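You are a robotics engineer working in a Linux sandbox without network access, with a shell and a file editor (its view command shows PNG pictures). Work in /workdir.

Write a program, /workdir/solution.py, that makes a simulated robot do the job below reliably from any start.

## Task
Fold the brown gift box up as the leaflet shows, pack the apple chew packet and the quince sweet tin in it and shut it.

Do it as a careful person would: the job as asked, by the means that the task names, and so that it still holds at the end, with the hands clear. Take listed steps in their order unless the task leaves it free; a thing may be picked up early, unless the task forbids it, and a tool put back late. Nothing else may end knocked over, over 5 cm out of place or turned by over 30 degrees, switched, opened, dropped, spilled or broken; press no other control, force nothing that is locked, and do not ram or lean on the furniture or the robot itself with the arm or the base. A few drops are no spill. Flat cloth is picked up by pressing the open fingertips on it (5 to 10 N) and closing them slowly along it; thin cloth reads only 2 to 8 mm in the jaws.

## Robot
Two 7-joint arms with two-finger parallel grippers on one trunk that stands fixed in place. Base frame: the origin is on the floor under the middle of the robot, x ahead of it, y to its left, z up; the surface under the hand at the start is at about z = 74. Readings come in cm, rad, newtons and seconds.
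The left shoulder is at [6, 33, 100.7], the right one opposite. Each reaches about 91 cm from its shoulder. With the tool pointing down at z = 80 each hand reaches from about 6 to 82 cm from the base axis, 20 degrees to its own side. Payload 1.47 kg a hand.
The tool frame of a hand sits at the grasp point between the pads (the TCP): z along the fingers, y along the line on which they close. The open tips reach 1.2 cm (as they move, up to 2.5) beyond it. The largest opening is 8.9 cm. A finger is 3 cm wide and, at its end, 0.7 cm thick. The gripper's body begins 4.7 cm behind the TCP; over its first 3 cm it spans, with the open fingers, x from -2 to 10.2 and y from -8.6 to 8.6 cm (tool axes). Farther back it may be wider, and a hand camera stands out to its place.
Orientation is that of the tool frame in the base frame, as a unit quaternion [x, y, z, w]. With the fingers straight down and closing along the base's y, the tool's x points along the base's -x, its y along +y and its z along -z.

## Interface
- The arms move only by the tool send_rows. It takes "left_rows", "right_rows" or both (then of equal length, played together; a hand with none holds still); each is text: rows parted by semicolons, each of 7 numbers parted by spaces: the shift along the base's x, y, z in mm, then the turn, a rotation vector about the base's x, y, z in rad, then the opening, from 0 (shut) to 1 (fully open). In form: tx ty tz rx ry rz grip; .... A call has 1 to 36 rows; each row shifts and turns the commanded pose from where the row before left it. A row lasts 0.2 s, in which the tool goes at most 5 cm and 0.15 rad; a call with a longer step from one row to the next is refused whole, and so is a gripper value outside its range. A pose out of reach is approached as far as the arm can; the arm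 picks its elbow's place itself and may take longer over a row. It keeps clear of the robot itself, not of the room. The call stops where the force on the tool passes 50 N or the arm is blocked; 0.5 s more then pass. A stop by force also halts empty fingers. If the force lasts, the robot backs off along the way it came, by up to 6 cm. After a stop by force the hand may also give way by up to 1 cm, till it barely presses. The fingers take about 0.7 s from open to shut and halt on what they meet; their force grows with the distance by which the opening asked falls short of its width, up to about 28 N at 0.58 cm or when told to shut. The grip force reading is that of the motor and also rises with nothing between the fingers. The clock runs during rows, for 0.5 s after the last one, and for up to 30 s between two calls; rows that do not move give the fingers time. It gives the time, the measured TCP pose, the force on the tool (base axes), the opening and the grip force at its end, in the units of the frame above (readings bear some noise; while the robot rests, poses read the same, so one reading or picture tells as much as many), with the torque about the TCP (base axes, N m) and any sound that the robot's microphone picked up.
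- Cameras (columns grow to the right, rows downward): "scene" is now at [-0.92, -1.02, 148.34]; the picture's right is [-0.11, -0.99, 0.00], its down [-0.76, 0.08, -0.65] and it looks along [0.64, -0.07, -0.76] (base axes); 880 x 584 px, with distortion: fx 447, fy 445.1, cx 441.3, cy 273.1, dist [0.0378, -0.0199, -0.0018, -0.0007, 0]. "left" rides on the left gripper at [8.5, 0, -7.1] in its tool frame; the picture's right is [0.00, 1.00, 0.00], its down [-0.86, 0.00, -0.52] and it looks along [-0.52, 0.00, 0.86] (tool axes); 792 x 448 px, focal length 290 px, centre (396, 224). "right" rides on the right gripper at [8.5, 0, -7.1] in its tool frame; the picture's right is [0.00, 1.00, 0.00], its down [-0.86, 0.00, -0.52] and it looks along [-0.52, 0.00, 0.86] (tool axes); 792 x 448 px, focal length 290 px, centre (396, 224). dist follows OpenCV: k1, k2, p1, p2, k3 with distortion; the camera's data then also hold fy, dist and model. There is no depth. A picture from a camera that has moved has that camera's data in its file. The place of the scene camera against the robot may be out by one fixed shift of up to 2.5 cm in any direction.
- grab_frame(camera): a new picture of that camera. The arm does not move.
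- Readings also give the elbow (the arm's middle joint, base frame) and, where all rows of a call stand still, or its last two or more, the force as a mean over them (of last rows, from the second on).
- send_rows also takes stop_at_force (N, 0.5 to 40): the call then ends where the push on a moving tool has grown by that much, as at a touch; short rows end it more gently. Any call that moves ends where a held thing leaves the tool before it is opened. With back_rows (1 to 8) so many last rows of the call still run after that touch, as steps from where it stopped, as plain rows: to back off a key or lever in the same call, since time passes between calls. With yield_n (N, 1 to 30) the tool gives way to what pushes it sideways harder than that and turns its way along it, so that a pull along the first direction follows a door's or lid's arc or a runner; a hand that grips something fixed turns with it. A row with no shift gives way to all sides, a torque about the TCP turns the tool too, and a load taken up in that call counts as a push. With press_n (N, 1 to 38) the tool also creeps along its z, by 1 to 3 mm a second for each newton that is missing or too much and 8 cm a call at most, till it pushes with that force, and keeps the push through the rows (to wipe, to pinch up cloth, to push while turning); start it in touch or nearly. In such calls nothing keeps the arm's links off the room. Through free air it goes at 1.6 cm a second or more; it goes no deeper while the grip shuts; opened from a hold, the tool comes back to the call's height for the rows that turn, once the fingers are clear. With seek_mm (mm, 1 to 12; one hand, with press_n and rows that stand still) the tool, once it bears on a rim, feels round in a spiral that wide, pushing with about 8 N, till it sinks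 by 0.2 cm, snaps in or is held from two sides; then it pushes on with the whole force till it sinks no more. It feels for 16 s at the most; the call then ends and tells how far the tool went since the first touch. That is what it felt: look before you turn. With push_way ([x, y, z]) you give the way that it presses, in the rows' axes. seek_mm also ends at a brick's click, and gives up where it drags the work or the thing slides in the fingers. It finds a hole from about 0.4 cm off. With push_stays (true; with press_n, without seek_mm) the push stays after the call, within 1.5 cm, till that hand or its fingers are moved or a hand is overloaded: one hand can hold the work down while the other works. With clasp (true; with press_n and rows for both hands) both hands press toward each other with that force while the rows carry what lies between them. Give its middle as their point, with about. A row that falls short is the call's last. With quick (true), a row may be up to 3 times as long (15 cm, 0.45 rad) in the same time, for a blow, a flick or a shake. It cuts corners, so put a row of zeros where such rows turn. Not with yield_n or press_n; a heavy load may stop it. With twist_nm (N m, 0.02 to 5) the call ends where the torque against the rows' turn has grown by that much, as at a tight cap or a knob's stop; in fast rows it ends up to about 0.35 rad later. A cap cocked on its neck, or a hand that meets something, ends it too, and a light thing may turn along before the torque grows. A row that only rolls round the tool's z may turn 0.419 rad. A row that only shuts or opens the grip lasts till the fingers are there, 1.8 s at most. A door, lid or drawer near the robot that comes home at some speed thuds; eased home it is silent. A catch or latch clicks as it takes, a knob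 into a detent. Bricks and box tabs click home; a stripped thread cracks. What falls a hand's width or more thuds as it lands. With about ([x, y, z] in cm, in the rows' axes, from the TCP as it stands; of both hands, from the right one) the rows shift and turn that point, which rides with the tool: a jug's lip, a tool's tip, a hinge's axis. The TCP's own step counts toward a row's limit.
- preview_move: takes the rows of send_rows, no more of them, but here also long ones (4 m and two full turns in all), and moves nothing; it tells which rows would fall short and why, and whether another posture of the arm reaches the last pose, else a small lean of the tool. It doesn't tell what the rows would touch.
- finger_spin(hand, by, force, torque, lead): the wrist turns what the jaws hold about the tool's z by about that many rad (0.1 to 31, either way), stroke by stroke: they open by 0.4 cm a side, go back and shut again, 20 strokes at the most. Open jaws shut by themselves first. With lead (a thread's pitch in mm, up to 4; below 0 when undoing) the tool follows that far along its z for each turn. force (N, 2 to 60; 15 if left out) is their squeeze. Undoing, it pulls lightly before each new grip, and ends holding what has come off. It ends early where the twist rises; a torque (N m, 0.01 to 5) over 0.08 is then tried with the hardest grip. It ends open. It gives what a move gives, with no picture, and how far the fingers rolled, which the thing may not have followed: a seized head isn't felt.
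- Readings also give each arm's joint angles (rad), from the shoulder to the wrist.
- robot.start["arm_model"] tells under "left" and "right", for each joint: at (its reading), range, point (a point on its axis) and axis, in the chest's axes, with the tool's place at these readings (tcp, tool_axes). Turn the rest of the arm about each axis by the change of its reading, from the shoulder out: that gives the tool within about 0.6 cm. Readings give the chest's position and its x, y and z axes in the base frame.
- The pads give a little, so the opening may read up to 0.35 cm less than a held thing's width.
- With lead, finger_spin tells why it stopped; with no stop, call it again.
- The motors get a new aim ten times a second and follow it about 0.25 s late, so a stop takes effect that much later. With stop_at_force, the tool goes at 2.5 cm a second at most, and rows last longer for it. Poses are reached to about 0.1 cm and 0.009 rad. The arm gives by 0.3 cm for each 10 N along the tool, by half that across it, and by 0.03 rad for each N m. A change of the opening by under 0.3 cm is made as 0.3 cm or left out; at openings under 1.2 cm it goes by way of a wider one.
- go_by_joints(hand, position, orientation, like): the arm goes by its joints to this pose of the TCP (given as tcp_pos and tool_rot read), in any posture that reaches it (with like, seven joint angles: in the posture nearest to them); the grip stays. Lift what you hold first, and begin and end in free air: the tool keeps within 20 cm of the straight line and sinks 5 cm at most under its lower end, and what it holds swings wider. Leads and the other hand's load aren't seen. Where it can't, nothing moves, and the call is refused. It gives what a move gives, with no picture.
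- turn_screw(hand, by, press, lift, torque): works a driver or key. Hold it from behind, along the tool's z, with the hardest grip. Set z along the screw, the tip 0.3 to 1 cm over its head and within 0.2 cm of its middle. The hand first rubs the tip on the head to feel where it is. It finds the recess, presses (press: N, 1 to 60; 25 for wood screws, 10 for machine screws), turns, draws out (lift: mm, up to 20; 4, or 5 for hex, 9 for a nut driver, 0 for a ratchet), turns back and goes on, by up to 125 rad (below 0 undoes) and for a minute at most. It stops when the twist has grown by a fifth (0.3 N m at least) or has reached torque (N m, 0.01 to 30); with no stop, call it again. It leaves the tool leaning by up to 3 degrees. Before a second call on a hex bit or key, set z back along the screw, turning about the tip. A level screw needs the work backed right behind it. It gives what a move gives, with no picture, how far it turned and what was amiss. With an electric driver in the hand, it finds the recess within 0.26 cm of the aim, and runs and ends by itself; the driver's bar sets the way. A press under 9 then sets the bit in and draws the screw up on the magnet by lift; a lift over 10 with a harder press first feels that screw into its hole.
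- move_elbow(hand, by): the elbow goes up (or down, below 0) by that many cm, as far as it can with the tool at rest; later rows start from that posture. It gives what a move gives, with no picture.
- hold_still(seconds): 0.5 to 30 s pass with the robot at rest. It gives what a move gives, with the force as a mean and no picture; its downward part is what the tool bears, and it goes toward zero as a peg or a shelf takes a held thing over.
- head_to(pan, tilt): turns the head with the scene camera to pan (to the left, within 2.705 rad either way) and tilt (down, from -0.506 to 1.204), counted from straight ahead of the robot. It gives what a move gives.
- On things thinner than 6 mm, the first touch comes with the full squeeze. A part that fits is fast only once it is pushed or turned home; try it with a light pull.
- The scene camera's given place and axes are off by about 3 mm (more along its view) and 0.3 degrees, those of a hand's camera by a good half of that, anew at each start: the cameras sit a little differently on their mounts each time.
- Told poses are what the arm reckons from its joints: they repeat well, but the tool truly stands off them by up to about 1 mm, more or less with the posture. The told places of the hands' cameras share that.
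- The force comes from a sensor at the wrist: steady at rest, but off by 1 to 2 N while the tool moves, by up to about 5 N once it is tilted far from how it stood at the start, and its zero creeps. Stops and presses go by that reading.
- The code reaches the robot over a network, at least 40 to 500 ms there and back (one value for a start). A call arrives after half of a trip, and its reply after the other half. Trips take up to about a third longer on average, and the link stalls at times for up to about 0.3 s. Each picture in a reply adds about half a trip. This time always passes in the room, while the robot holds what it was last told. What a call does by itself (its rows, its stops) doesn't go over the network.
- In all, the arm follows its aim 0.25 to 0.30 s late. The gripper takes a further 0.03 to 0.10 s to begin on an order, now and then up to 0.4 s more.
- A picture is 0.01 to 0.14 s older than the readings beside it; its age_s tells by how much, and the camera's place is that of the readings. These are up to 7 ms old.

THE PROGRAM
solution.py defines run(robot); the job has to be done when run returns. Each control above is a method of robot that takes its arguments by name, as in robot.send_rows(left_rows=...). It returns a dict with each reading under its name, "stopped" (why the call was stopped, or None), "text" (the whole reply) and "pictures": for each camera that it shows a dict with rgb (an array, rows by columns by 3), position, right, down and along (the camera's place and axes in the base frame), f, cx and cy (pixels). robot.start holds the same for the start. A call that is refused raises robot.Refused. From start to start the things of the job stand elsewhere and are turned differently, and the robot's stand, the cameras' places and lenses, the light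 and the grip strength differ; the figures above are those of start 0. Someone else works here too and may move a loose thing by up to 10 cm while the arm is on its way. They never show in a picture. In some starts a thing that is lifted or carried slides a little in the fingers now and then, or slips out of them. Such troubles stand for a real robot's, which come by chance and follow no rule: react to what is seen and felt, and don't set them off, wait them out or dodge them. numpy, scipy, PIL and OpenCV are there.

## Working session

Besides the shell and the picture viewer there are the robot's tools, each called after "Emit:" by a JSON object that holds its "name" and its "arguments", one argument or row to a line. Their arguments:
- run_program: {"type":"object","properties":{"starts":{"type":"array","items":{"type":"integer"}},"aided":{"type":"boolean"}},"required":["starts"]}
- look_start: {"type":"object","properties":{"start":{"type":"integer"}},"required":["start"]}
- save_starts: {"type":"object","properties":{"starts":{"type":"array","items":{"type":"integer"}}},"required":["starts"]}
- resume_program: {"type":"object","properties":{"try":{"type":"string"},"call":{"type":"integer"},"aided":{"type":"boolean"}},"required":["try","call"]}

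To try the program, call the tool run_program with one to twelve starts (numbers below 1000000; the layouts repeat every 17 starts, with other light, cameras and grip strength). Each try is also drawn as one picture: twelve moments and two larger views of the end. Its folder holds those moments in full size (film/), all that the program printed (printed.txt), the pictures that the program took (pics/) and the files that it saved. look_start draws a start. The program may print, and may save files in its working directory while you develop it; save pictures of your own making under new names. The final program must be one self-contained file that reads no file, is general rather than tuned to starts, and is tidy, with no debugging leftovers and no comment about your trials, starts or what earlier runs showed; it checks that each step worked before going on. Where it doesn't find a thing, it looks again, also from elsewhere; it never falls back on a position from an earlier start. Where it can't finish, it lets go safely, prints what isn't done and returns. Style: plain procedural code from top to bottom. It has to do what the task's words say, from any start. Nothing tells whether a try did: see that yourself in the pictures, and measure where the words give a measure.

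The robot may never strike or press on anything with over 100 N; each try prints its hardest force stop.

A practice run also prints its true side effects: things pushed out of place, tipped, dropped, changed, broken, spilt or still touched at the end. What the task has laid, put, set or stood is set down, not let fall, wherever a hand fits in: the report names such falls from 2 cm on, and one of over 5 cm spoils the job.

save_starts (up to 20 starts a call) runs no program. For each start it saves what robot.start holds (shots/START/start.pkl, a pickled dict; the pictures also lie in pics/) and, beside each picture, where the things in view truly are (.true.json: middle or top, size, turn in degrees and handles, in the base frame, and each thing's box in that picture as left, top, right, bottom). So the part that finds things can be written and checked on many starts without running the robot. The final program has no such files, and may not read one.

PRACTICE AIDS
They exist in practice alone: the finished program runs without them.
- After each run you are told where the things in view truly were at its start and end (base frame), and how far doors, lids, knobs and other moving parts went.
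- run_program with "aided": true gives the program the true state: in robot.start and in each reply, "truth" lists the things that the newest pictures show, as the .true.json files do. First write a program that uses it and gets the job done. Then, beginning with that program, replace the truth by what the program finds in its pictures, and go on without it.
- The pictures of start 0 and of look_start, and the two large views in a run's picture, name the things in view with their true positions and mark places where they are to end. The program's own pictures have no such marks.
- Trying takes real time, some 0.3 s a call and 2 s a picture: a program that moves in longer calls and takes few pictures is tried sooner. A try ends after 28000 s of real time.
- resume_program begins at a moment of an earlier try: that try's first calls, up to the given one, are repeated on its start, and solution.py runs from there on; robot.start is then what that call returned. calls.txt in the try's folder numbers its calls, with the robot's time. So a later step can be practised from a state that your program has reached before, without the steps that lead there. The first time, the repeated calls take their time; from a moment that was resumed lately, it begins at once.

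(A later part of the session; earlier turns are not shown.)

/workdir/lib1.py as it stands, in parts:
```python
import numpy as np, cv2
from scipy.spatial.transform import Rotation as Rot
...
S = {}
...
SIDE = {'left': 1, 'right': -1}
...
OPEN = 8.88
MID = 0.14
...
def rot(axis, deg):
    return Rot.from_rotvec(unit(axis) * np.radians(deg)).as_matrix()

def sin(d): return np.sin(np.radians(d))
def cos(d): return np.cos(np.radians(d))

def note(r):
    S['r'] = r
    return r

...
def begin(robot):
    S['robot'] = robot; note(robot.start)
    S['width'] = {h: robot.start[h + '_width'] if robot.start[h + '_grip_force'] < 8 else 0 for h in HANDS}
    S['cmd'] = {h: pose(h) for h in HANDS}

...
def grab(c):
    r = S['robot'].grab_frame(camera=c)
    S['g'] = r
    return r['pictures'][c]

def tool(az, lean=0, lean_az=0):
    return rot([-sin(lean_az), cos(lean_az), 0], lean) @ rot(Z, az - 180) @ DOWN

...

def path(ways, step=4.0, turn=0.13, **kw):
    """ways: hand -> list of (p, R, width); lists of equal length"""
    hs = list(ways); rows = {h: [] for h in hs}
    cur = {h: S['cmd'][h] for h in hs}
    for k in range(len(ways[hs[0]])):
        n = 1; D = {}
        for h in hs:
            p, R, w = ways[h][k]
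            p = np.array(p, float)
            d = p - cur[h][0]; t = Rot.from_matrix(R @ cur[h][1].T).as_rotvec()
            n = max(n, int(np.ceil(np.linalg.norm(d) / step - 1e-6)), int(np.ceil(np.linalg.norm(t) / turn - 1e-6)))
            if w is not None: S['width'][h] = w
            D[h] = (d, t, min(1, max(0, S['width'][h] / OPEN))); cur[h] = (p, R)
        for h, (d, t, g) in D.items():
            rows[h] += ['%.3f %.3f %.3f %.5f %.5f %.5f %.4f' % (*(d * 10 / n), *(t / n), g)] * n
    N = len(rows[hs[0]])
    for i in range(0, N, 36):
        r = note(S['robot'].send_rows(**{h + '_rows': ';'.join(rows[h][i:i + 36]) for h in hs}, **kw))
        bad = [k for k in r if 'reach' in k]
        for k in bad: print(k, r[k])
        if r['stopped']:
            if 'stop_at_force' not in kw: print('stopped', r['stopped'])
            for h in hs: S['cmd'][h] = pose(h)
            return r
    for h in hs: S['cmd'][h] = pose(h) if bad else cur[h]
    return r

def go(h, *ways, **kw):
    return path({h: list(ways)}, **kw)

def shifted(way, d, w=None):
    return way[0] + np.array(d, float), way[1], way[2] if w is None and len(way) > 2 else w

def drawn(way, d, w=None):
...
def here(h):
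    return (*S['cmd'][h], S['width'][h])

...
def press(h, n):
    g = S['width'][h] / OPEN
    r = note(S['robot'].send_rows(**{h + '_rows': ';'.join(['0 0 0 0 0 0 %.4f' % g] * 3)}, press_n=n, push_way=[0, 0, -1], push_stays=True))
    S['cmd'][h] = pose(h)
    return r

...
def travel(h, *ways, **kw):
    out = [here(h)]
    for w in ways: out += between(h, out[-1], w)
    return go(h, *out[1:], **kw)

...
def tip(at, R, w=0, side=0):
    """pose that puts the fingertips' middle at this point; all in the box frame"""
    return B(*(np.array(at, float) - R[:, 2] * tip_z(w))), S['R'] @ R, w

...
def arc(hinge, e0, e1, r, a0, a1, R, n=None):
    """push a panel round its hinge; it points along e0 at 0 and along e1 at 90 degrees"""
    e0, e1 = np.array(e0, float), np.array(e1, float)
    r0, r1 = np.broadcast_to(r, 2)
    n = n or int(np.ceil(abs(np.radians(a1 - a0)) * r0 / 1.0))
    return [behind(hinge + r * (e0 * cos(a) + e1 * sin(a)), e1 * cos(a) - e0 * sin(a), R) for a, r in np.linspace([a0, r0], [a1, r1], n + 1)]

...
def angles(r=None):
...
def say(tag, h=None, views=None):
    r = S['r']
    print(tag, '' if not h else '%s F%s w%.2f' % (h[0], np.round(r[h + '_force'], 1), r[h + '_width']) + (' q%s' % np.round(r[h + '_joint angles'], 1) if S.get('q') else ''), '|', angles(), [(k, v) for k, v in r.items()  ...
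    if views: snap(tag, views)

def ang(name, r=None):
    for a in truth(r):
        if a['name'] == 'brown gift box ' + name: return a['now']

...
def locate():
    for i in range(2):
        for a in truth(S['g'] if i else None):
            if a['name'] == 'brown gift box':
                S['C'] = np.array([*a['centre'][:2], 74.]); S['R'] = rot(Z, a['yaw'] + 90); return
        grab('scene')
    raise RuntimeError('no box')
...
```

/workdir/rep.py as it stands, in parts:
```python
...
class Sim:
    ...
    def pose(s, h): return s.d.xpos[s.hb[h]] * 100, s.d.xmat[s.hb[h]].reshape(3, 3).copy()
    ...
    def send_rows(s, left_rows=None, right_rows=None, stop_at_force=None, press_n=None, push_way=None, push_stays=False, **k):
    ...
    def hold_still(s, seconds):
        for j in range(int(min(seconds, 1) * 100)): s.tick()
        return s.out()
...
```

Emit:
{"name": "run_program", "arguments": {
  "starts": [8],
  "aided": true
}}

```text
start 8: the program ran to its end; ended at 193 s after 88 calls; force stops 0; side effects: none; picture: runs/013_start8/film.png
truly, at the start (base frame, cm): brown gift box middle [55.8, -1.7, 74.1], turned -90.0 degrees; apple chew packet middle [68.6, -42.4, 74.9], turned -47.0 degrees; brown gift box inside top [56.2, -1.7, 74.3], turned -90.0 degrees; quince sweet tin middle [63.2, 31.4, 74.9], turned 92.0 degrees
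truly, at the end (base frame, cm): brown gift box middle [56.0, -1.1, 74.2], turned -96.0 degrees; apple chew packet middle [68.6, -42.4, 74.9], turned -47.0 degrees; brown gift box inside top [56.4, -1.1, 74.3], turned -96.0 degrees; quince sweet tin middle [63.2, 31.4, 74.9], turned 92.0 degrees; brown gift box left front ear middle [51.6, 9.4, 77.6], turned to 53.5 degrees (shut 90.0, open 0.0); brown gift box right front ear middle [49.5, -10.2, 77.7], turned to 58.3 degrees (shut 90.0, open 0.0); brown gift box left outer wall middle [57.4, 10.7, 74.2], turned to 0.4 degrees (shut 90.0, open 0.0); brown gift box right outer wall middle [54.7, -12.9, 74.2], turned to -0.0 degrees (shut 90.0, open 0.0); brown gift box left wall top middle [57.7, 14.0, 74.4], turned to 30.8 degrees (shut 90.0, open 0.0); brown gift box left inner wall middle [58.0, 16.9, 76.1], turned to -0.6 degrees (shut 90.0, open 0.0); brown gift box front wall middle [48.9, -0.3, 76.6], turned to 54.6 degrees (shut 90.0, open 0.0); brown gift box right wall top middle [54.3, -16.2, 74.3], turned to 32.2 degrees (shut 90.0, open 0.0); brown gift box right inner wall middle [54.0, -19.1, 76.1], turned to -0.5 degrees (shut 90.0, open 0.0); brown gift box right back ear middle [63.1, -12.8, 74.2], turned to 1.3 degrees (shut 90.0, open 0.0); brown gift box left back ear middle [65.5, 8.8, 74.2], turned to 1.4 degrees (shut 90.0, open 0.0); brown gift box back wall middle [64.4, -2.0, 74.2], turned to -0.0 degrees (shut 90.0, open 0.0)
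truly, parts that move: brown gift box left inner wall turns from 90 (shut) to 0 (open) degrees: 0 at the start, -0.6 to 11.4 on the way, -0.6 at the end; brown gift box left wall top turns from 90 (shut) to 0 (open) degrees: 0 at the start, 0 to 30.8 on the way, 30.8 at the end; brown gift box left front ear turns from 90 (shut) to 0 (open) degrees: -0 at the start, -0 to 108.6 on the way, 53.5 at the end; brown gift box left outer wall turns from 90 (shut) to 0 (open) degrees: -0 at the start, -0.1 to 7.7 on the way, 0.4 at the end; brown gift box left back ear turns from 90 (shut) to 0 (open) degrees: 0 at the start, 0 to 3.1 on the way, 1.4 at the end; brown gift box front wall turns from 90 (shut) to 0 (open) degrees: 0 at the start, 0 to 110.6 on the way, 54.6 at the end; brown gift box left lid wing turns from 90 (shut) to 0 (open) degrees: 0 at the start, 0 to 1.8 on the way, 1.4 at the end; brown gift box right inner wall turns from 90 (shut) to 0 (open) degrees: 0 at the start, -0.6 to 9.2 on the way, -0.5 at the end
1.3  2.  -0.7  0.6 -1.1] | box [56.5, -0.1, 74.2] -3.0 t0 FW=89 Rfe=58 Lfe=54 Ltop=31 
free l F[ 0.3 -0.2 -0.3] w0.00 q[-1.2  1.4  1.5  2.  -0.6  0.9 -1.2] | box [56.5, -0.1, 74.2] -3.0 t0 FW=89 Rfe=58 Lfe=54 Ltop=31 
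straddle l F[ 0.7  0.5 -0.1] w6.12 q[-1.   1.8  1.5  2.  -1.1  0.9 -2.5] | box [56.5, 0.0, 74.2] -3.0 t0 FW=89 Lfe=85 Rfe=58 Ltop=31 
level l F[0.2 0.1 0.4] w5.72 q[-0.8  1.4  1.5  1.9 -1.2  1.1 -2.2] | box [56.5, -0.1, 74.2] -3.0 t0 Lfe=85 FW=89 Rfe=58 Ltop=31 
135 l F[ 0.3  0.3 -0.2] w4.04 q[-0.7  1.3  1.4  1.8 -1.3  1.2 -2.1] | box [56.5, -0.1, 74.2] -3.0 t0 Lfe=85 FW=89 Rfe=58 Ltop=31 
165 l F[0.4 0.4 0. ] w2.08 q[-0.6  1.3  1.4  1.8 -1.3  1.3 -2.1] | box [56.5, -0.1, 74.2] -3.0 t0 Lfe=85 FW=89 Rfe=58 Ltop=31 
pinched l F[ 0.1 -0.4 -0.3] w0.28 q[-0.6  1.2  1.4  1.8 -1.3  1.3 -2. ] | box [56.5, 0.0, 74.2] -3.0 t0 Lfe=90 FW=89 Rfe=58 Ltop=31 
rolled l F[-0.1  0.   0.5] w0.28 q[-0.7  1.3  1.4  1.9 -1.3  1.2 -2.1] | box [56.2, 0.0, 76.3] -6.0 t10 Lfe=87 Lout=5 Ltop=31 FW=88 Lbe=3 Rfe=58 
under r F[ 0.1 -0.7  0.2] w0.00 q[-0.   1.1 -0.3  1.6 -1.8 -1.3  0.5] | box [56.2, 0.0, 76.3] -6.0 t10 Lfe=87 Lout=5 Ltop=31 FW=88 Lbe=3 Rfe=58 
rests r F[ 0.1 -1.  -1.1] w0.00 q[-0.   1.1 -0.3  1.6 -1.8 -1.3  0.5] | box [56.1, -0.4, 74.5] -6.0 t2 Lfe=86 Rin=9 Rtop=10 Ltop=31 Rout=9 FW=88 Rfe=58 
up r F[ 0.  -0.6  0.3] w0.00 q[ 0.1  0.8 -0.3  1.6 -1.8 -1.2  0.7] | box [56.0, -0.3, 74.2] -7.0 t0 Lfe=86 Ltop=31 Rfe=58 FW=89 Rtop=32 
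over r F[ 0.3 -0.8  0.4] w0.00 q[ 0.2  0.9 -0.2  1.6 -1.8 -1.1  0.7] | box [55.9, -0.3, 74.2] -7.0 t0 Lfe=86 Rfe=58 Ltop=31 FW=89 Rtop=32 
free r F[ 0.2 -0.8 -0.1] w0.00 q[ 0.1  0.7 -0.3  1.6 -1.9 -1.4  0.8] | box [55.9, -0.3, 74.2] -7.0 t0 Lfe=86 Ltop=31 FW=89 Rfe=58 Rtop=32 
straddle r F[ 0.6 -0.3  0. ] w6.12 q[ 0.1  0.9 -0.   1.6 -2.  -1.  -0.8] | box [55.9, -0.3, 74.2] -7.0 t0 Lfe=86 Rfe=58 Ltop=31 FW=89 Rtop=32 
level r F[ 0.2 -0.7  0.1] w5.80 q[ 0.4  0.9 -0.3  1.4 -2.3 -1.  -0.2] | box [55.9, -0.3, 74.2] -7.0 t0 Lfe=85 Rfe=58 Ltop=31 FW=89 Rtop=32 
135 r F[ 0.2  0.  -0.1] w4.12 q[ 0.6  1.  -0.5  1.2 -2.5 -1.1  0.1] | box [55.9, -0.4, 74.2] -7.0 t1 Lfe=85 Rfe=58 Ltop=31 FW=89 Rtop=32 
165 r F[0.2 0.5 0.3] w2.08 q[ 0.7  1.1 -0.6  1.1 -2.5 -1.1  0.2] | box [55.9, -0.4, 74.2] -7.0 t1 Lfe=85 Rfe=58 Ltop=31 Rtop=32 FW=89 
pinched r F[0.2 0.1 0.4] w0.00 q[ 0.7  1.1 -0.6  1.  -2.6 -1.2  0.2] | box [55.9, -0.4, 74.2] -7.0 t0 Lfe=85 Rfe=58 Ltop=31 Rtop=32 FW=89 
end  | box [56.0, -1.1, 74.2] -6.0 t0 Lfe=54 Rfe=58 Ltop=31 FW=55 Rtop=32
```

```bash
cd /workdir && cut -c1-190 runs/013_start8/printed.txt | head -42
```

```text
pressed r F[-2.1 -0.4  8.4] w7.60 q[ 0.4  0.8  0.2  1.4 -0.   1.1  0.5] | box [55.9, -1.6, 74.1] 0.0 t0 
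dragged r F[ 1.8 -1.1  8.5] w7.64 q[ 0.4  0.6  0.2  1.8 -0.   0.9  0.6] | box [49.1, -0.2, 74.1] -2.0 t0 
dragged r F[2.5 0.1 6.9] w7.68 q[ 0.4  0.6  0.2  1.8 -0.   0.9  0.6] | box [47.8, 0.0, 74.1] -1.0 t0 
dragged r F[-0.4 -2.6 15.1] w7.84 q[ 0.4  0.6  0.2  1.8 -0.   0.9  0.6] | box [47.8, 0.0, 74.1] -1.0 t0 
under l F[ 0.3 -0.3  0. ] w4.00 q[ 0.9  0.7 -0.   2.8  0.2 -1.2 -1.1] | box [47.8, 0.0, 74.1] -1.0 t0 
forked l F[-4.3  0.4 -0.9] w4.08 q[ 0.8  0.4 -0.   2.8  0.2 -1.  -1.1] | box [47.8, 0.1, 74.1] -1.0 t0 FW=42 
pinched l F[-8.6  2.8  8.3] w0.32 q[ 0.8  0.5 -0.   2.8  0.2 -1.1 -1.1] | box [48.0, 0.1, 74.1] -2.0 t0 FW=44 
stopped stopped in row 3 (right hand): the held thing left the tool; the commanded pose is now the measured one
front l F[-0.8 -0.2  6.1] w0.32 q[ 0.8  0.3 -0.2  2.8 -0.4 -0.6 -0.7] | box [48.3, -0.1, 74.2] -1.0 t0 FW=62 
tilted l F[-0.7  0.   2.8] w0.32 q[ 1.   0.6 -0.3  2.7  0.  -1.  -1. ] | box [54.8, 0.0, 74.2] 0.0 t0 FW=43 
under r F[ 0.2 -0.2 -0.4] w0.00 q[-0.3  1.2  0.4  1.2  0.9  1.1 -2.2] | box [54.8, -0.1, 74.2] 0.0 t0 FW=43 
rests r F[ 0.  -0.3 -0.2] w0.00 q[-0.3  1.2  0.4  1.2  0.9  1.1 -2.2] | box [54.9, 0.0, 74.2] -1.0 t0 FW=37 
pressed l F[-5.   3.1 19.8] w5.16 q[-0.2  0.7  0.9  2.2 -1.9  0.9 -1. ] | box [55.0, -0.1, 74.1] -1.0 t0 FW=37 
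half r F[ 0.3 -0.3  0. ] w0.00 q[-0.4  0.8  0.5  1.6  1.   1.1 -2.2] | box [55.0, -0.1, 74.1] -1.0 t0 FW=37 
back r F[ 0.5 -0.3 -0.2] w0.00 q[-0.5  0.6  0.6  2.   1.2  1.  -2.4] | box [55.0, -0.1, 74.1] -1.0 t0 FW=37 
free r F[ 0.1 -0.7  0.1] w0.00 q[-0.6  0.7  0.5  1.7  1.   1.2 -2.3] | box [55.0, -0.1, 74.1] -1.0 t0 FW=37 
stopped stopped in row 3 (left hand): the held thing left the tool; the commanded pose is now the measured one
held l F[ 0.4 -0.3  0.1] w0.32 q[-0.8  1.   1.2  2.6 -2.9  0.9  0.8] | box [54.6, -0.1, 74.3] 0.0 t1 FW=37 
over l F[-0.4  0.3  1.3] w0.28 q[-0.6  1.2  1.2  1.8 -0.6  1.  -0.8] | box [55.1, -0.3, 74.3] -1.0 t1 FW=111 
back l F[ 0.6 -0.5  0.6] w0.28 q[-0.7  1.   1.2  2.2 -0.9  0.6 -0.6] | box [55.0, -0.1, 74.4] -1.0 t1 FW=90 
ear r F[ 0.9 -1.2  0.5] w0.00 q[-0.4  0.6  0.6  2.1  1.2  0.8 -2.5] | box [55.0, -0.1, 74.4] -1.0 t1 Rfe=113 FW=90 
free r F[-0.2 -0.5  0.3] w0.00 q[-0.6  0.6  0.4  2.1  1.   1.  -2.5] | box [55.0, -0.2, 74.4] -1.0 t1 FW=90 Rfe=58 
ear r F[ 0.5 -0.6 -0.2] w0.00 q[-0.4  0.7  0.6  2.   1.1  0.8 -2.4] | box [55.0, -0.2, 74.4] -1.0 t1 FW=90 Rfe=58 
free r F[-0.2 -0.7 -0.2] w0.00 q[-0.6  0.6  0.5  2.   0.9  1.  -2.4] | box [55.0, -0.2, 74.4] -1.0 t1 FW=90 Rfe=58 
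let go  | box [56.5, -0.1, 74.2] -3.0 t0 Rfe=58 FW=55 
ear l F[0.6 0.9 0.1] w0.00 q[-1.1  1.6  1.3  2.  -0.7  0.7 -1.3] | box [56.5, -0.1, 74.2] -3.0 t0 Lfe=109 FW=89 Rfe=58 
free l F[ 0.2 -0.1 -0.5] w0.00 q[-1.3  1.6  1.3  2.  -0.6  0.9 -1.4] | box [56.5, 0.0, 74.2] -3.0 t0 FW=89 Rfe=58 Lfe=54 
ear l F[0.3 0.  0. ] w0.00 q[-1.   1.6  1.3  1.9 -0.7  0.7 -1.3] | box [56.5, 0.0, 74.2] -3.0 t0 FW=89 Lfe=54 Rfe=58 
free l F[ 0.5 -0.2 -0.2] w0.00 q[-1.2  1.6  1.4  1.8 -0.6  1.  -1.4] | box [56.5, 0.0, 74.2] -3.0 t0 FW=89 Rfe=58 Lfe=54 
rolled r F[-0.2 -0.5  0.2] w0.28 q[ 0.6  0.8 -0.5  1.7 -1.9 -1.   0.9] | box [56.4, -0.3, 76.3] -3.0 t10 FW=89 Rfe=58 Rout=6 Rtop=2 Lfe=54 Rbe=4 
under l F[ 0.4 -0.2 -0.2] w0.00 q[-1.2  1.6  1.3  1.9 -0.7  0.9 -1.4] | box [56.5, -0.3, 76.3] -3.0 t10 FW=88 Rfe=58 Rout=6 Rtop=2 Lfe=54 Rin=2 Rbe=4 
rests l F[ 0.5  0.2 -0.1] w0.00 q[-1.2  1.6  1.3  1.9 -0.7  0.9 -1.4] | box [56.6, 0.0, 74.2] -3.0 t1 Lin=11 FW=88 Rfe=58 Ltop=13 Lout=8 Lfe=54 
up l F[ 0.5 -0.1  0.2] w0.00 q[-1.1  1.4  1.4  2.  -0.7  0.8 -1.1] | box [56.5, -0.1, 74.2] -3.0 t0 FW=89 Rfe=58 Lfe=54 Ltop=31 
over l F[ 0.3 -0.5 -0.1] w0.00 q[-1.   1.5  1.3  2.  -0.7  0.6 -1.1] | box [56.5, -0.1, 74.2] -3.0 t0 FW=89 Rfe=58 Lfe=54 Ltop=31 
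free l F[ 0.3 -0.2 -0.3] w0.00 q[-1.2  1.4  1.5  2.  -0.6  0.9 -1.2] | box [56.5, -0.1, 74.2] -3.0 t0 FW=89 Rfe=58 Lfe=54 Ltop=31 
straddle l F[ 0.7  0.5 -0.1] w6.12 q[-1.   1.8  1.5  2.  -1.1  0.9 -2.5] | box [56.5, 0.0, 74.2] -3.0 t0 FW=89 Lfe=85 Rfe=58 Ltop=31 
level l F[0.2 0.1 0.4] w5.72 q[-0.8  1.4  1.5  1.9 -1.2  1.1 -2.2] | box [56.5, -0.1, 74.2] -3.0 t0 Lfe=85 FW=89 Rfe=58 Ltop=31 
135 l F[ 0.3  0.3 -0.2] w4.04 q[-0.7  1.3  1.4  1.8 -1.3  1.2 -2.1] | box [56.5, -0.1, 74.2] -3.0 t0 Lfe=85 FW=89 Rfe=58 Ltop=31 
165 l F[0.4 0.4 0. ] w2.08 q[-0.6  1.3  1.4  1.8 -1.3  1.3 -2.1] | box [56.5, -0.1, 74.2] -3.0 t0 Lfe=85 FW=89 Rfe=58 Ltop=31 
pinched l F[ 0.1 -0.4 -0.3] w0.28 q[-0.6  1.2  1.4  1.8 -1.3  1.3 -2. ] | box [56.5, 0.0, 74.2] -3.0 t0 Lfe=90 FW=89 Rfe=58 Ltop=31 
rolled l F[-0.1  0.   0.5] w0.28 q[-0.7  1.3  1.4  1.9 -1.3  1.2 -2.1] | box [56.2, 0.0, 76.3] -6.0 t10 Lfe=87 Lout=5 Ltop=31 FW=88 Lbe=3 Rfe=58 
under r F[ 0.1 -0.7  0.2] w0.00 q[-0.   1.1 -0.3  1.6 -1.8 -1.3  0.5] | box [56.2, 0.0, 76.3] -6.0 t10 Lfe=87 Lout=5 Ltop=31 FW=88 Lbe=3 Rfe=58 
```

View /workdir/runs/013_start8/film.png

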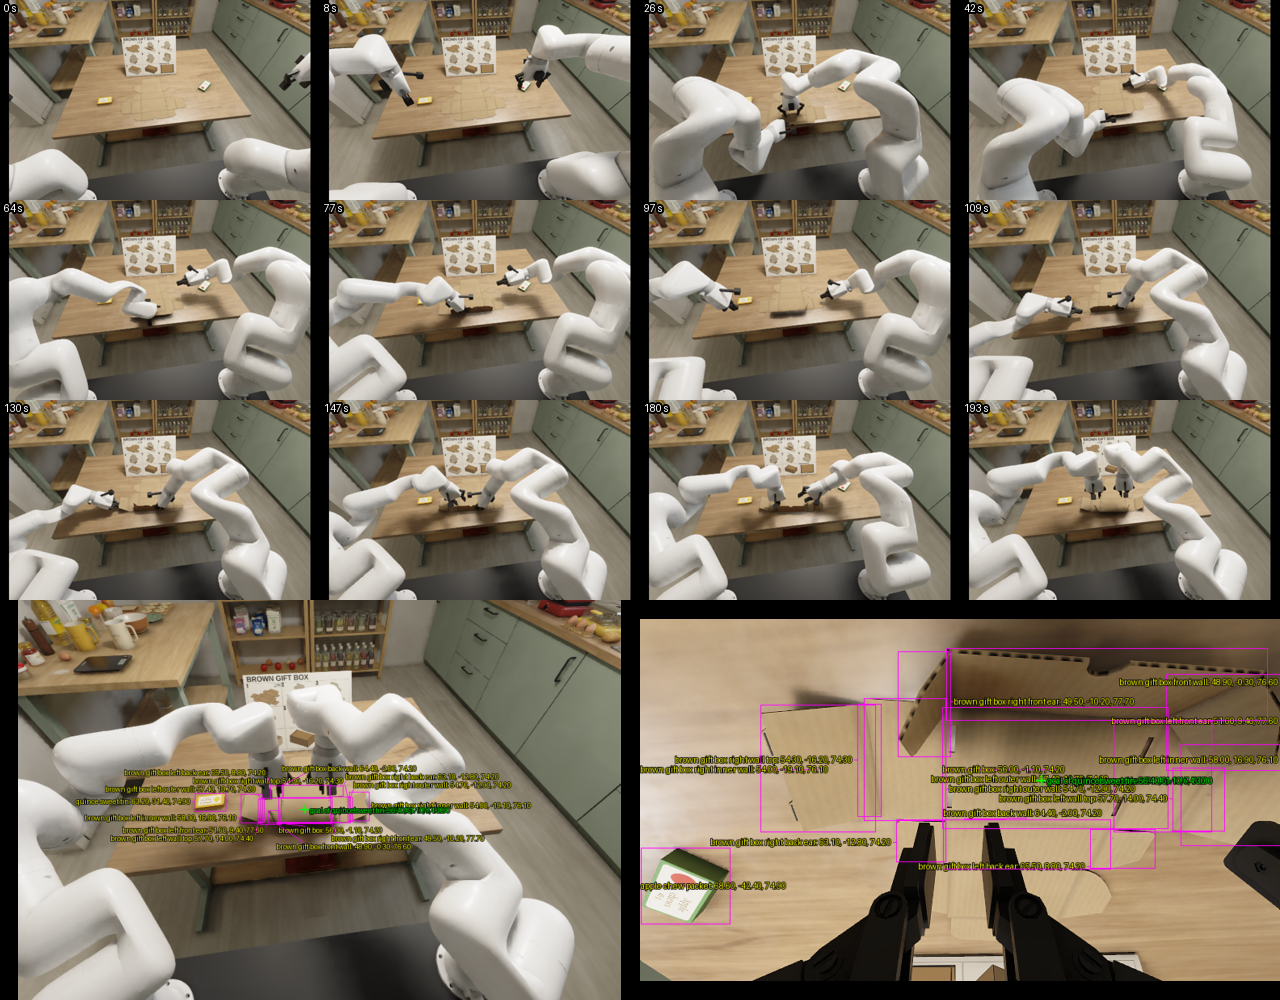

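```bash
cd /workdir && head -22 runs/013_start8/calls.txt | cut -c1-150; python - <<'EOF'
s=open('lib1.py').read()
a=s.index('def path('); b=s.index('def go(')
s=s[:a]+'''def path(ways, step=4.0, turn=0.13, **kw):
    """ways: hand -> list of (p, R, width); lists of equal length"""
    hs = list(ways); aims = []
    cur = {h: S['cmd'][h] for h in hs}
    for k in range(len(ways[hs[0]])):
        n = 1; D = {}
        for h in hs:
            p, R, w = ways[h][k]
            d = np.array(p, float) - cur[h][0]; t = Rot.from_matrix(R @ cur[h][1].T).as_rotvec()
            n = max(n, int(np.ceil(np.linalg.norm(d) / step - 1e-6)), int(np.ceil(np.linalg.norm(t) / turn - 1e-6)))
            if w is not None: S['width'][h] = w
            D[h] = (d, t)
        for i in range(1, n + 1):
            aims.append({h: (cur[h][0] + d * i / n, Rot.from_rotvec(t * i / n).as_matrix() @ cur[h][1], S['width'][h]) for h, (d, t) in D.items()})
        cur = aims[-1]
    batch, rest = aims[:36], aims[36:]
    rows = {}
    for h in hs:
        last = S['cmd'][h]; rows[h + '_rows'] = []
        for a in batch:
            p, R, w = a[h]
            rows[h + '_rows'].append('%.3f %.3f %.3f %.5f %.5f %.5f %.4f' % (*((p - last[0]) * 10), *Rot.from_matrix(R @ last[1].T).as_rotvec(), min(1, max(0, w / OPEN)))); last = a[h]
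    r = note(S['robot'].send_rows(**{k: ';'.join(v) for k, v in rows.items()}, **kw))
    bad = [k for k in r if 'reach' in k]
    for k in bad: print(k, r[k])
    for h in hs: S['cmd'][h] = pose(h) if bad or r['stopped'] else batch[-1][h][:2]
    if r['stopped']:
        if 'stop_at_force' not in kw: print('stopped', r['stopped'][:70])
        if 'left the tool' not in r['stopped']: return r
        rest = aims[int(re.search(r'row (\\d+)', r['stopped']).group(1)) - 1:]
    return path({h: [a[h] for a in rest] for h in hs}, step + .01, turn + .001, **kw) if rest else r

'''+s[b:]
s=s.replace("import numpy as np, cv2","import re, numpy as np, cv2")
open('lib1.py','w').write(s)
EOF
cat > e5.py <<'EOF'
def run(robot):
    begin(robot); S['width']['right'] = 7.5
    grab('scene'); locate()
    go('right', shifted(here('right'), [0, 0, 3]))
    R = tool(60, 30, -60)
    b = tip([3.5, -5, .28 + .76], R)
    travel('right', shifted(b, [0, 0, 3])); go('right', shifted(b, [0, 0, .3]), step=1); press('right', 15)
    h = 'left'; w = 4.0
    R = rot(Y, -45) @ side_tool(h, 25)
    hinge = np.array([-5.41, 3.6, MID]); n = rot(Y, 45) @ Z
    way = [tip(hinge + r * np.array([-cos(a), 0, sin(a)]) + n * (w / 2 - MID), R, w) for a, r in np.linspace([-26, 5.0], [45, 4.2], 9)]
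    travel(h, shifted(way[0], [-5, 3, 9]), shifted(way[0], [-4, 0, 0]))
    go(h, way[0], step=1.5); go(h, *way[1:]); say('forked', h)
    go(h, *way[::-1], shifted(way[0], [-4, 0, 0]), shifted(way[0], [-5, 3, 9], 0)); say('free', h)
    R = tool(-20, 45, 160)
    A = lambda a, b: arc([-5.41, 4, MID], -X, Z, 4, a, b, R)
    res = ang('front wall')
    travel(h, shifted(A(0, 1)[0], [-4, 0, 0]), A(0, 1)[0]); last = 0
    for peak, hold in ((60, 0), (84, 0), (84, 0), (84, 0), (84, 10), (100, 0), (120, 0), (135, 0), (135, 10), (145, 0), (155, 0), (170, 0), (178, 0)):
        go(h, *A(last, peak)); 
        if hold: note(robot.hold_still(seconds=hold))
        a1 = ang('front wall'); f1 = np.array(S['r']['left_force'])
        last = max(0, peak - 72)
        go(h, *A(peak, last)); a2 = ang('front wall'); f2 = np.array(S['r']['left_force'])
        print('peak', peak, 'hold', hold, 'got', a1, 'res', a2, 'back', a1 - a2, 'F', f1 - f2, flush=True)
    note(robot.hold_still(seconds=20)); say('20 s')
def side_tool(h, lean):
    s = SIDE[h]
    return tool(-90 * s, lean, 90 * s)
EOF
cat lib1.py e5.py > solution.py && python rep.py 8 "box=(47.8,0,0)" | cut -c1-150
```

```text
1 4.6 s go_by_joints
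2 8.0 s go_by_joints
3 8.1 s grab_frame
4 10.9 s send_rows
5 12.1 s send_rows
6 14.5 s send_rows
7 15.5 s send_rows
8 17.2 s send_rows
9 20.8 s send_rows
10 22.6 s send_rows
11 24.8 s send_rows
12 26.4 s send_rows
13 27.9 s send_rows
14 31.2 s send_rows
15 35.4 s send_rows
16 37.0 s send_rows
17 39.0 s send_rows
18 42.0 s send_rows
19 43.6 s send_rows
20 44.8 s send_rows
21 46.2 s send_rows
22 52.7 s send_rows
  [rep] call 4 HITS right>j7
  [rep] call 7 HITS left>j7 left>reach
forked l F[-4.6  1.9 -1.9] w4.06 | box [48.25, 0.17, 74.92] -2.4 t8 FW=21 BW=8 
free l F[-0.  0.  0.] w-0.17 | box [48.11, 0.15, 74.15] -2.2 t0 
peak 60 hold 0 got 21.6 res 11.3 back 10.3 F [-0.2  0.6 -1.4]
peak 84 hold 0 got 41.1 res 22.7 back 18.400000000000002 F [-4.6  3.1 -2. ]
peak 84 hold 0 got 52.3 res 33.9 back 18.4 F [-3.6  2.5 -1.8]
peak 84 hold 0 got 54.4 res 35.9 back 18.5 F [-3.4  2.4 -1.7]
peak 84 hold 10 got 37.1 res 35.7 back 1.3999999999999986 F [-1.  -1.   0.2]
peak 100 hold 0 got 36.9 res 35.7 back 1.1999999999999957 F [-1.6 -1.5  0.5]
peak 120 hold 0 got 35.6 res 34.7 back 0.8999999999999986 F [0. 0. 0.]
peak 135 hold 0 got 35.0 res 34.6 back 0.3999999999999986 F [ 0. -0.  0.]
peak 135 hold 10 got 35.1 res 34.6 back 0.5 F [ 0. -0.  0.]
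peak 145 hold 0 got 35.1 res 34.5 back 0.6000000000000014 F [ 0. -0.  0.]
peak 155 hold 0 got 35.0 res 34.4 back 0.6000000000000014 F [ 0. -0.  0.]
peak 170 hold 0 got 33.4 res 34.3 back -0.8999999999999986 F [ 0.1 -0.3  3.2]
peak 178 hold 0 got 29.4 res 34.4 back -5.0 F [-0.2 -1.  10.9]
20 s  | box [50.58, 0.78, 74.15] -18.3 t0 FW=35 
sim 74 s in 18 s
```

```bash
cd /workdir && sed -i 's/R = tool(60, 30, -60)/R = tool(0, 25, -60)/; s/b = tip(\[3.5, -5, .28 + .76\], R)/b = tip([2.3, -4, .28 + .5], R)/; s/press(.right., 15)/press("right", 28)/' e5.py && cat lib1.py e5.py > solution.py && python rep.py 8 "box=(47.8,0,0)" | cut -c1-150
```

```text
  [rep] call 4 HITS right>j7
  [rep] call 7 HITS left>j7 left>reach
forked l F[-3.9  1.2 -2. ] w4.05 | box [47.88, 0.03, 74.22] -0.5 t1 FW=41 
free l F[-0.  0.  0.] w-0.17 | box [47.85, 0.04, 74.15] -0.4 t0 FW=18 
  [rep] call 11 HITS left-1:link>front wall
  [rep] call 12 HITS left-1:link>front wall
  [rep] call 13 HITS left-1:link>front wall
peak 60 hold 0 got 37.0 res 25.8 back 11.2 F [-0.1 -0.3 -2.7]
  [rep] call 14 HITS left-1:link>front wall
peak 84 hold 0 got 54.1 res 35.7 back 18.4 F [-7.5  2.9 -2.1]
peak 84 hold 0 got 68.7 res 50.2 back 18.5 F [-5.2  1.2 -2.4]
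peak 84 hold 0 got 71.4 res 52.9 back 18.500000000000007 F [-4.7  1.1 -2.4]
peak 84 hold 10 got 71.8 res 53.2 back 18.599999999999994 F [-4.3  1.  -2.6]
peak 100 hold 0 got 86.1 res 67.7 back 18.39999999999999 F [-4.8  1.2 -2.5]
peak 120 hold 0 got 105.8 res 87.4 back 18.39999999999999 F [-4.  -0.8  3.5]
peak 135 hold 0 got 120.9 res 102.6 back 18.30000000000001 F [-2.9 -0.4  5. ]
peak 135 hold 10 got 120.8 res 102.6 back 18.200000000000003 F [-3.  -0.   4.5]
peak 145 hold 0 got 125.9 res 107.7 back 18.200000000000003 F [-2.8 -0.6  5.4]
peak 155 hold 0 got 130.1 res 111.9 back 18.19999999999999 F [-4.4 -1.2  8.2]
peak 170 hold 0 got 133.0 res 114.9 back 18.099999999999994 F [-11.   -2.6  19.9]
peak 178 hold 0 got 133.3 res 115.3 back 18.000000000000014 F [-14.5  -3.8  31. ]
20 s  | box [48.72, 0.5, 74.15] -6.4 t0 FW=115 
sim 76 s in 22 s
```

```bash
cd /workdir && python - <<'EOF'
s=open('e5.py').read()
s=s.replace("""    R = tool(-20, 45, 160)
    A = lambda a, b: arc([-5.41, 4, MID], -X, Z, 4, a, b, R)
""","""    def A(a, b):
        return [arc([-5.41, 5, MID], -X, Z, np.interp(t, [0, 60], [5, 3.8]), t, t, rot(X, -10) @ tool(0, np.interp(t, [80, 160], [52, 8]), 180), 1)[0] for t in np.linspace(a, b, 1 + int(np.ceil(abs(a - b) / 9)))]
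""")
s=s.replace("travel(h, shifted(A(0, 1)[0], [-4, 0, 0]), A(0, 1)[0]); last = 0","travel(h, shifted(A(-10, 1)[0], [-4, 0, 0]), A(-10, 1)[0]); last = -10")
open('e5.py','w').write(s)
EOF
cat lib1.py e5.py > solution.py && python rep.py 8 "box=(47.8,0,0)" | cut -c1-150
```

```text
  [rep] call 4 HITS right>j7
  [rep] call 7 HITS left>j7 left>reach
forked l F[-3.9  1.2 -2. ] w4.05 | box [47.88, 0.03, 74.22] -0.5 t1 FW=41 
free l F[-0.  0.  0.] w-0.17 | box [47.85, 0.04, 74.15] -0.4 t0 FW=18 
peak 60 hold 0 got 37.5 res 19.4 back 18.1 F [-6.1  2.1 -2.5]
peak 84 hold 0 got 68.8 res 50.3 back 18.5 F [-5.1  1.4 -2.5]
peak 84 hold 0 got 72.1 res 53.5 back 18.599999999999994 F [-4.5  1.5 -2.4]
peak 84 hold 0 got 72.0 res 53.5 back 18.5 F [-4.2  1.4 -2.6]
peak 84 hold 10 got 71.4 res 53.5 back 17.900000000000006 F [-3.8  1.1 -2.8]
peak 100 hold 0 got 84.4 res 65.8 back 18.60000000000001 F [-4.8  0.7  1. ]
peak 120 hold 0 got 103.4 res 84.9 back 18.5 F [-4.2 -0.   3.9]
peak 135 hold 0 got 119.0 res 100.7 back 18.299999999999997 F [-3.3 -0.2  5.3]
peak 135 hold 10 got 118.8 res 100.7 back 18.099999999999994 F [-3.4 -0.   5. ]
peak 145 hold 0 got 128.9 res 110.6 back 18.30000000000001 F [-4.  -0.8  8.2]
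peak 155 hold 0 got 133.0 res 114.7 back 18.299999999999997 F [-13.8  -1.4  20.4]
stopped force
peak 170 hold 0 got 134.7 res 130.7 back 4.0 F [-19.   -3.   42.7]
stopped force
stopped force
peak 178 hold 0 got 130.5 res 130.4 back 0.09999999999999432 F [0.  0.  0.1]
20 s  | box [49.03, 0.6, 74.14] -8.0 t0 FW=130 Lfe=-4 Rfe=-4 
sim 87 s in 24 s
```

```bash
cd /workdir && python - <<'EOF'
s=open('e5.py').read()
s=s.replace("        go(h, *A(last, peak)); ","        locate(); go(h, *A(last, peak)); ")
s=s.replace("[-5.41, 5, MID]","[-5.41, 3.5, MID]").replace("tip([2.3, -4, .28 + .5], R)","tip([2.3, -2.5, .28 + .5], R)").replace("R = tool(0, 25, -60)","R = tool(0, 32, -70)").replace("rot(X, -10)","rot(X, -15)")
s=s.replace("'F', f1 - f2, flush=True)","'F', f1 - f2, angles(), flush=True)\n        if S['r']['stopped'] or np.linalg.norm(f1 - f2) > 25: break")
open('e5.py','w').write(s)
EOF
cat lib1.py e5.py > solution.py && python rep.py 8 "box=(47.8,0,0)" | cut -c1-170
```

```text
  [rep] call 4 HITS right>j7
  [rep] call 7 HITS left>j7 left>reach
forked l F[-3.7  0.9 -2. ] w4.05 | box [47.85, 0.02, 74.15] -0.3 t0 FW=43 
free l F[-0.  0.  0.] w-0.17 | box [47.83, 0.02, 74.15] -0.3 t0 FW=18 
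peak 60 hold 0 got 45.0 res 26.5 back 18.5 F [-6.5  1.3 -2.3] box [47.9, 0.05, 74.14] -0.7 t0 FW=26
peak 84 hold 0 got 75.4 res 56.9 back 18.500000000000007 F [-5.5  1.1 -2.4] box [47.94, 0.08, 74.14] -1.0 t0 FW=57
peak 84 hold 0 got 79.4 res 60.8 back 18.60000000000001 F [-5.1  0.6 -2.3] box [47.95, 0.08, 74.15] -1.1 t0 FW=61
peak 84 hold 0 got 80.4 res 61.8 back 18.60000000000001 F [-4.9  0.5 -2.3] box [47.96, 0.09, 74.14] -1.1 t0 FW=62
peak 84 hold 10 got 80.7 res 62.1 back 18.6 F [-4.7  0.5 -2.3] box [47.98, 0.1, 74.15] -1.2 t0 FW=62
peak 100 hold 0 got 96.6 res 78.2 back 18.39999999999999 F [-5.6  1.4 -2.2] box [48.02, 0.12, 74.14] -1.5 t0 FW=78
peak 120 hold 0 got 117.2 res 98.8 back 18.400000000000006 F [-4.4  1.6  1.6] box [48.07, 0.15, 74.14] -1.8 t0 FW=99
peak 135 hold 0 got 130.7 res 112.3 back 18.39999999999999 F [-7.9  2.2  4.3] box [48.11, 0.17, 74.14] -2.1 t0 FW=112
peak 135 hold 10 got 130.5 res 112.3 back 18.200000000000003 F [-6.   1.2  5.7] box [48.16, 0.19, 74.15] -2.4 t0 FW=112
peak 145 hold 0 got 133.3 res 115.0 back 18.30000000000001 F [-16.1   4.3  15.8] box [48.36, 0.27, 74.14] -3.7 t0 FW=115
peak 155 hold 0 got 134.5 res 116.3 back 18.200000000000003 F [-25.2   5.6  31.8] box [48.75, 0.35, 74.14] -5.7 t0 FW=116
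20 s  | box [48.75, 0.35, 74.14] -5.7 t0 FW=116 
sim 81 s in 22 s
```

Emit:
{"name": "resume_program", "arguments": {
  "try": "013_start8",
  "call": 8,
  "aided": true
}}

```text
start 8: the program ran to its end; ended at 146 s after 40 calls; force stops 0; side effects: gift box is still touched; gift box front is still touched; picture: runs/014_start8/film.png
truly, at the start (base frame, cm): brown gift box middle [55.8, -1.7, 74.1], turned -90.0 degrees; apple chew packet middle [68.6, -42.4, 74.9], turned -47.0 degrees; brown gift box inside top [56.2, -1.7, 74.3], turned -90.0 degrees; quince sweet tin middle [63.2, 31.4, 74.9], turned 92.0 degrees
truly, at the end (base frame, cm): brown gift box middle [49.2, 0.5, 74.1], turned -94.0 degrees; apple chew packet middle [68.6, -42.4, 74.9], turned -47.0 degrees; brown gift box inside top [49.6, 0.4, 74.3], turned -94.0 degrees; quince sweet tin middle [63.2, 31.4, 74.9], turned 92.0 degrees; brown gift box front wall middle [44.6, 0.8, 77.1], turned to 105.2 degrees (shut 90.0, open 0.0); brown gift box left front ear middle [44.0, 11.3, 77.3], turned to -37.7 degrees (shut 90.0, open 0.0); brown gift box back wall middle [57.6, -0.2, 74.2], turned to 0.1 degrees (shut 90.0, open 0.0); brown gift box right outer wall middle [48.3, -11.4, 74.2], turned to 0.8 degrees (shut 90.0, open 0.0); brown gift box right back ear middle [56.6, -11.0, 74.2], turned to 0.6 degrees (shut 90.0, open 0.0); brown gift box right front ear middle [42.3, -9.4, 77.3], turned to -38.2 degrees (shut 90.0, open 0.0); brown gift box right wall top middle [48.0, -14.8, 74.2], turned to -0.0 degrees (shut 90.0, open 0.0); brown gift box left outer wall middle [50.1, 12.3, 74.2], turned to 0.5 degrees (shut 90.0, open 0.0); brown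 gift box left wall top middle [50.4, 15.7, 74.2], turned to 0.0 degrees (shut 90.0, open 0.0); brown gift box lid middle [65.9, -0.9, 74.2], turned to -0.1 degrees (shut 90.0, open 0.0); brown gift box right inner wall middle [47.7, -18.1, 74.3], turned to -0.0 degrees (shut 90.0, open 0.0); brown gift box right lid wing middle [65.1, -10.8, 74.2], turned to 0.0 degrees (shut 90.0, open 0.0)
truly, parts that move: brown gift box left inner wall turns from 90 (shut) to 0 (open) degrees: 0 at the start, 0 to 0 on the way, 0 at the end; brown gift box left wall top turns from 90 (shut) to 0 (open) degrees: 0 at the start, 0 to 0 on the way, 0 at the end; brown gift box left front ear turns from 90 (shut) to 0 (open) degrees: -0 at the start, -76.4 to -0 on the way, -37.7 at the end; brown gift box left outer wall turns from 90 (shut) to 0 (open) degrees: -0 at the start, -0 to 1 on the way, 0.5 at the end; brown gift box left back ear turns from 90 (shut) to 0 (open) degrees: 0 at the start, 0 to 0.1 on the way, 0.1 at the end; brown gift box front wall turns from 90 (shut) to 0 (open) degrees: 0 at the start, 0 to 161.5 on the way, 105.2 at the end; brown gift box left lid wing turns from 90 (shut) to 0 (open) degrees: 0 at the start, 0 to 0 on the way, 0 at the end; brown gift box right inner wall turns from 90 (shut) to 0 (open) degrees: 0 at the start, 0 to 0 on the way, -0 at the end
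stopped stopped in row 1 (right hand): the held thing left the tool; the comma
forked l F[-4.4  1.1 -1.8] w4.08 | box [48.4, 0.3, 74.5] -2.0 t3 FW=29 BW=4 
free l F[ 0.2  0.  -0.1] w0.00 | box [48.4, 0.3, 74.1] -1.0 t0 FW=8 
peak 60 hold 0 got 39.3 res 16.7 back 22.599999999999998 F [-5.4  2.1 -2.2] box [48.6, 0.4, 74.1] -2.0 t0 FW=17
peak 84 hold 0 got 73.8 res 35.2 back 38.599999999999994 F [-3.9 -0.3 -3.6] box [48.7, 0.4, 74.1] -3.0 t0 FW=35
peak 84 hold 0 got 80.5 res 38.8 back 41.7 F [-3.4  0.6 -2.5] box [48.7, 0.4, 74.1] -3.0 t0 FW=39
peak 84 hold 0 got 82.7 res 41.5 back 41.2 F [-3.6  0.1 -2.5] box [48.7, 0.4, 74.1] -3.0 t0 FW=42
peak 84 hold 10 got 82.9 res 47.4 back 35.50000000000001 F [-2.2  0.9  0.1] box [48.7, 0.4, 74.1] -3.0 t0 FW=47
peak 100 hold 0 got 98.7 res 50.9 back 47.800000000000004 F [-2.9 -0.2 -0.1] box [48.7, 0.4, 74.1] -3.0 t0 FW=51
peak 120 hold 0 got 118.1 res 59.3 back 58.8 F [-2.8  0.1 -0.3] box [48.7, 0.4, 74.1] -3.0 t0 FW=59
peak 135 hold 0 got 132.8 res 67.9 back 64.9 F [-3.   1.2  0.7] box [48.7, 0.4, 74.1] -3.0 t0 FW=68
peak 135 hold 10 got 133.1 res 78.7 back 54.39999999999999 F [-1.  -1.   2.7] box [48.7, 0.4, 74.1] -3.0 t0 FW=79
peak 145 hold 0 got 139.9 res 80.3 back 59.60000000000001 F [-7.6  1.4  6. ] box [48.7, 0.4, 74.1] -3.0 t0 FW=80
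peak 155 hold 0 got 144.8 res 82.6 back 62.20000000000002 F [-11.2   3.9  11.6] box [48.9, 0.5, 74.1] -4.0 t0 FW=83 Lfe=-9 Rfe=-9
peak 170 hold 0 got 155.7 res 94.0 back 61.69999999999999 F [-8.4  3.9 17.3] box [49.2, 0.4, 74.1] -4.0 t0 FW=94 Lfe=-34 Rfe=-34
peak 178 hold 0 got 161.5 res 105.2 back 56.3 F [-15.9   5.6  21.2] box [49.2, 0.4, 74.1] -4.0 t0 FW=105 Lfe=-38 Rfe=-38
20 s  | box [49.2, 0.5, 74.1] -4.0 t0 FW=105 Lfe=-38 Rfe=-38
```

```bash
cd /workdir
python - <<'EOF'
s=open('e5.py').read()
s=s.replace("((60, 0), (84, 0), (84, 0), (84, 0), (84, 10), (100, 0), (120, 0), (135, 0), (135, 10), (145, 0), (155, 0), (170, 0), (178, 0))","((70, 0), (128, 0), (128, 4), (128, 8), (128, 16), (128, 30), (128, 60))")
s=s.replace("        if hold: note(robot.hold_still(seconds=hold))","        for t in range(0, hold, 30): note(robot.hold_still(seconds=min(30, hold - t)))")
s=s.replace("last = max(0, peak - 72)","last = max(0, peak - 72) if hold < 8 else 66")
s=s.replace("'F', f1 - f2,","'F', f1 - f2, 't', S['r']['clock'],")
open('e5.py','w').write(s)
EOF
cat lib1.py e5.py > solution.py
```

```text
(no output)
```

Emit:
{"name": "resume_program", "arguments": {
  "try": "013_start8",
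  "call": 8,
  "aided": true
}}

```text
start 8: the program ran to its end; ended at 214 s after 32 calls; force stops 0; side effects: gift box is still touched; picture: runs/015_start8/film.png
truly, at the start (base frame, cm): brown gift box middle [55.8, -1.7, 74.1], turned -90.0 degrees; apple chew packet middle [68.6, -42.4, 74.9], turned -47.0 degrees; brown gift box inside top [56.2, -1.7, 74.3], turned -90.0 degrees; quince sweet tin middle [63.2, 31.4, 74.9], turned 92.0 degrees
truly, at the end (base frame, cm): brown gift box middle [48.7, 0.4, 74.1], turned -92.0 degrees; apple chew packet middle [68.6, -42.4, 74.9], turned -47.0 degrees; brown gift box inside top [49.1, 0.4, 74.3], turned -92.0 degrees; quince sweet tin middle [63.2, 31.4, 74.9], turned 92.0 degrees; brown gift box front wall middle [42.6, 0.7, 77.1], turned to 74.9 degrees (shut 90.0, open 0.0); brown gift box back wall middle [57.2, 0.1, 74.1], turned to 0.0 degrees (shut 90.0, open 0.0); brown gift box left front ear middle [43.1, 11.5, 77.0], turned to 0.0 degrees (shut 90.0, open 0.0); brown gift box right outer wall middle [48.2, -11.5, 74.2], turned to 0.5 degrees (shut 90.0, open 0.0); brown gift box right back ear middle [56.6, -10.8, 74.2], turned to 0.4 degrees (shut 90.0, open 0.0); brown gift box right front ear middle [42.1, -10.2, 77.0], turned to 0.0 degrees (shut 90.0, open 0.0); brown gift box right wall top middle [48.1, -14.9, 74.2], turned to -0.0 degrees (shut 90.0, open 0.0); brown gift box left outer wall middle [49.2, 12.3, 74.2], turned to 0.5 degrees (shut 90.0, open 0.0); brown gift box lid middle [65.5, -0.3, 74.1], turned to -0.0 degrees (shut 90.0, open 0.0); brown gift box right inner wall middle [47.9, -18.2, 74.2], turned to -0.0 degrees (shut 90.0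, open 0.0); brown gift box right lid wing middle [65.1, -10.2, 74.2], turned to 0.0 degrees (shut 90.0, open 0.0); brown gift box left back ear middle [57.5, 10.9, 74.2], turned to 0.0 degrees (shut 90.0, open 0.0)
truly, parts that move: brown gift box front wall turns from 90 (shut) to 0 (open) degrees: 0 at the start, 0 to 126.7 on the way, 74.9 at the end; brown gift box back wall turns from 90 (shut) to 0 (open) degrees: 0 at the start, 0 to 4.4 on the way, 0 at the end; brown gift box left outer wall turns from 90 (shut) to 0 (open) degrees: 0 at the start, 0 to 1.1 on the way, 0.5 at the end; brown gift box right outer wall turns from 90 (shut) to 0 (open) degrees: 0 at the start, 0 to 1.1 on the way, 0.5 at the end; brown gift box left front ear turns from 90 (shut) to 0 (open) degrees: 0 at the start, 0 to 0 on the way, 0 at the end; brown gift box right front ear turns from 90 (shut) to 0 (open) degrees: 0 at the start, 0 to 0 on the way, 0 at the end; brown gift box left back ear turns from 90 (shut) to 0 (open) degrees: 0 at the start, 0 to 0 on the way, 0 at the end; brown gift box right back ear turns from 90 (shut) to 0 (open) degrees: 0 at the start, 0 to 0.4 on the way, 0.4 at the end
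stopped stopped in row 1 (right hand): the held thing left the tool; the comma
forked l F[-4.8  1.7 -1.9] w4.08 | box [48.5, 0.3, 74.6] -2.0 t4 FW=26 BW=4 
free l F[ 0.3 -0.1 -0.2] w0.00 | box [48.5, 0.3, 74.1] -1.0 t0 FW=7 
peak 70 hold 0 got 56.5 res 25.8 back 30.7 F [-3.9  1.3 -2.8] t 43.0 box [48.6, 0.3, 74.1] -2.0 t0 FW=26
peak 128 hold 0 got 125.8 res 63.6 back 62.199999999999996 F [-3.3  0.   0.6] t 49.2 box [48.6, 0.4, 74.1] -2.0 t0 FW=64
peak 128 hold 4 got 126.0 res 72.7 back 53.3 F [-2.6  0.8  0.8] t 58.6 box [48.6, 0.4, 74.1] -2.0 t0 FW=73
peak 128 hold 8 got 126.3 res 74.7 back 51.599999999999994 F [-2.2  0.8  0.8] t 71.9 box [48.6, 0.4, 74.1] -2.0 t0 FW=75
peak 128 hold 16 got 125.8 res 74.7 back 51.099999999999994 F [-1.2  0.6  2.2] t 92.9 box [48.7, 0.4, 74.1] -2.0 t0 FW=75
peak 128 hold 30 got 126.7 res 74.9 back 51.8 F [-1.1  0.   1.6] t 127.9 box [48.7, 0.4, 74.1] -2.0 t0 FW=75
peak 128 hold 60 got 125.7 res 74.9 back 50.8 F [-1.4  0.6  1.5] t 193.6 box [48.7, 0.4, 74.1] -2.0 t0 FW=75
20 s  | box [48.7, 0.4, 74.1] -2.0 t0 FW=75
```

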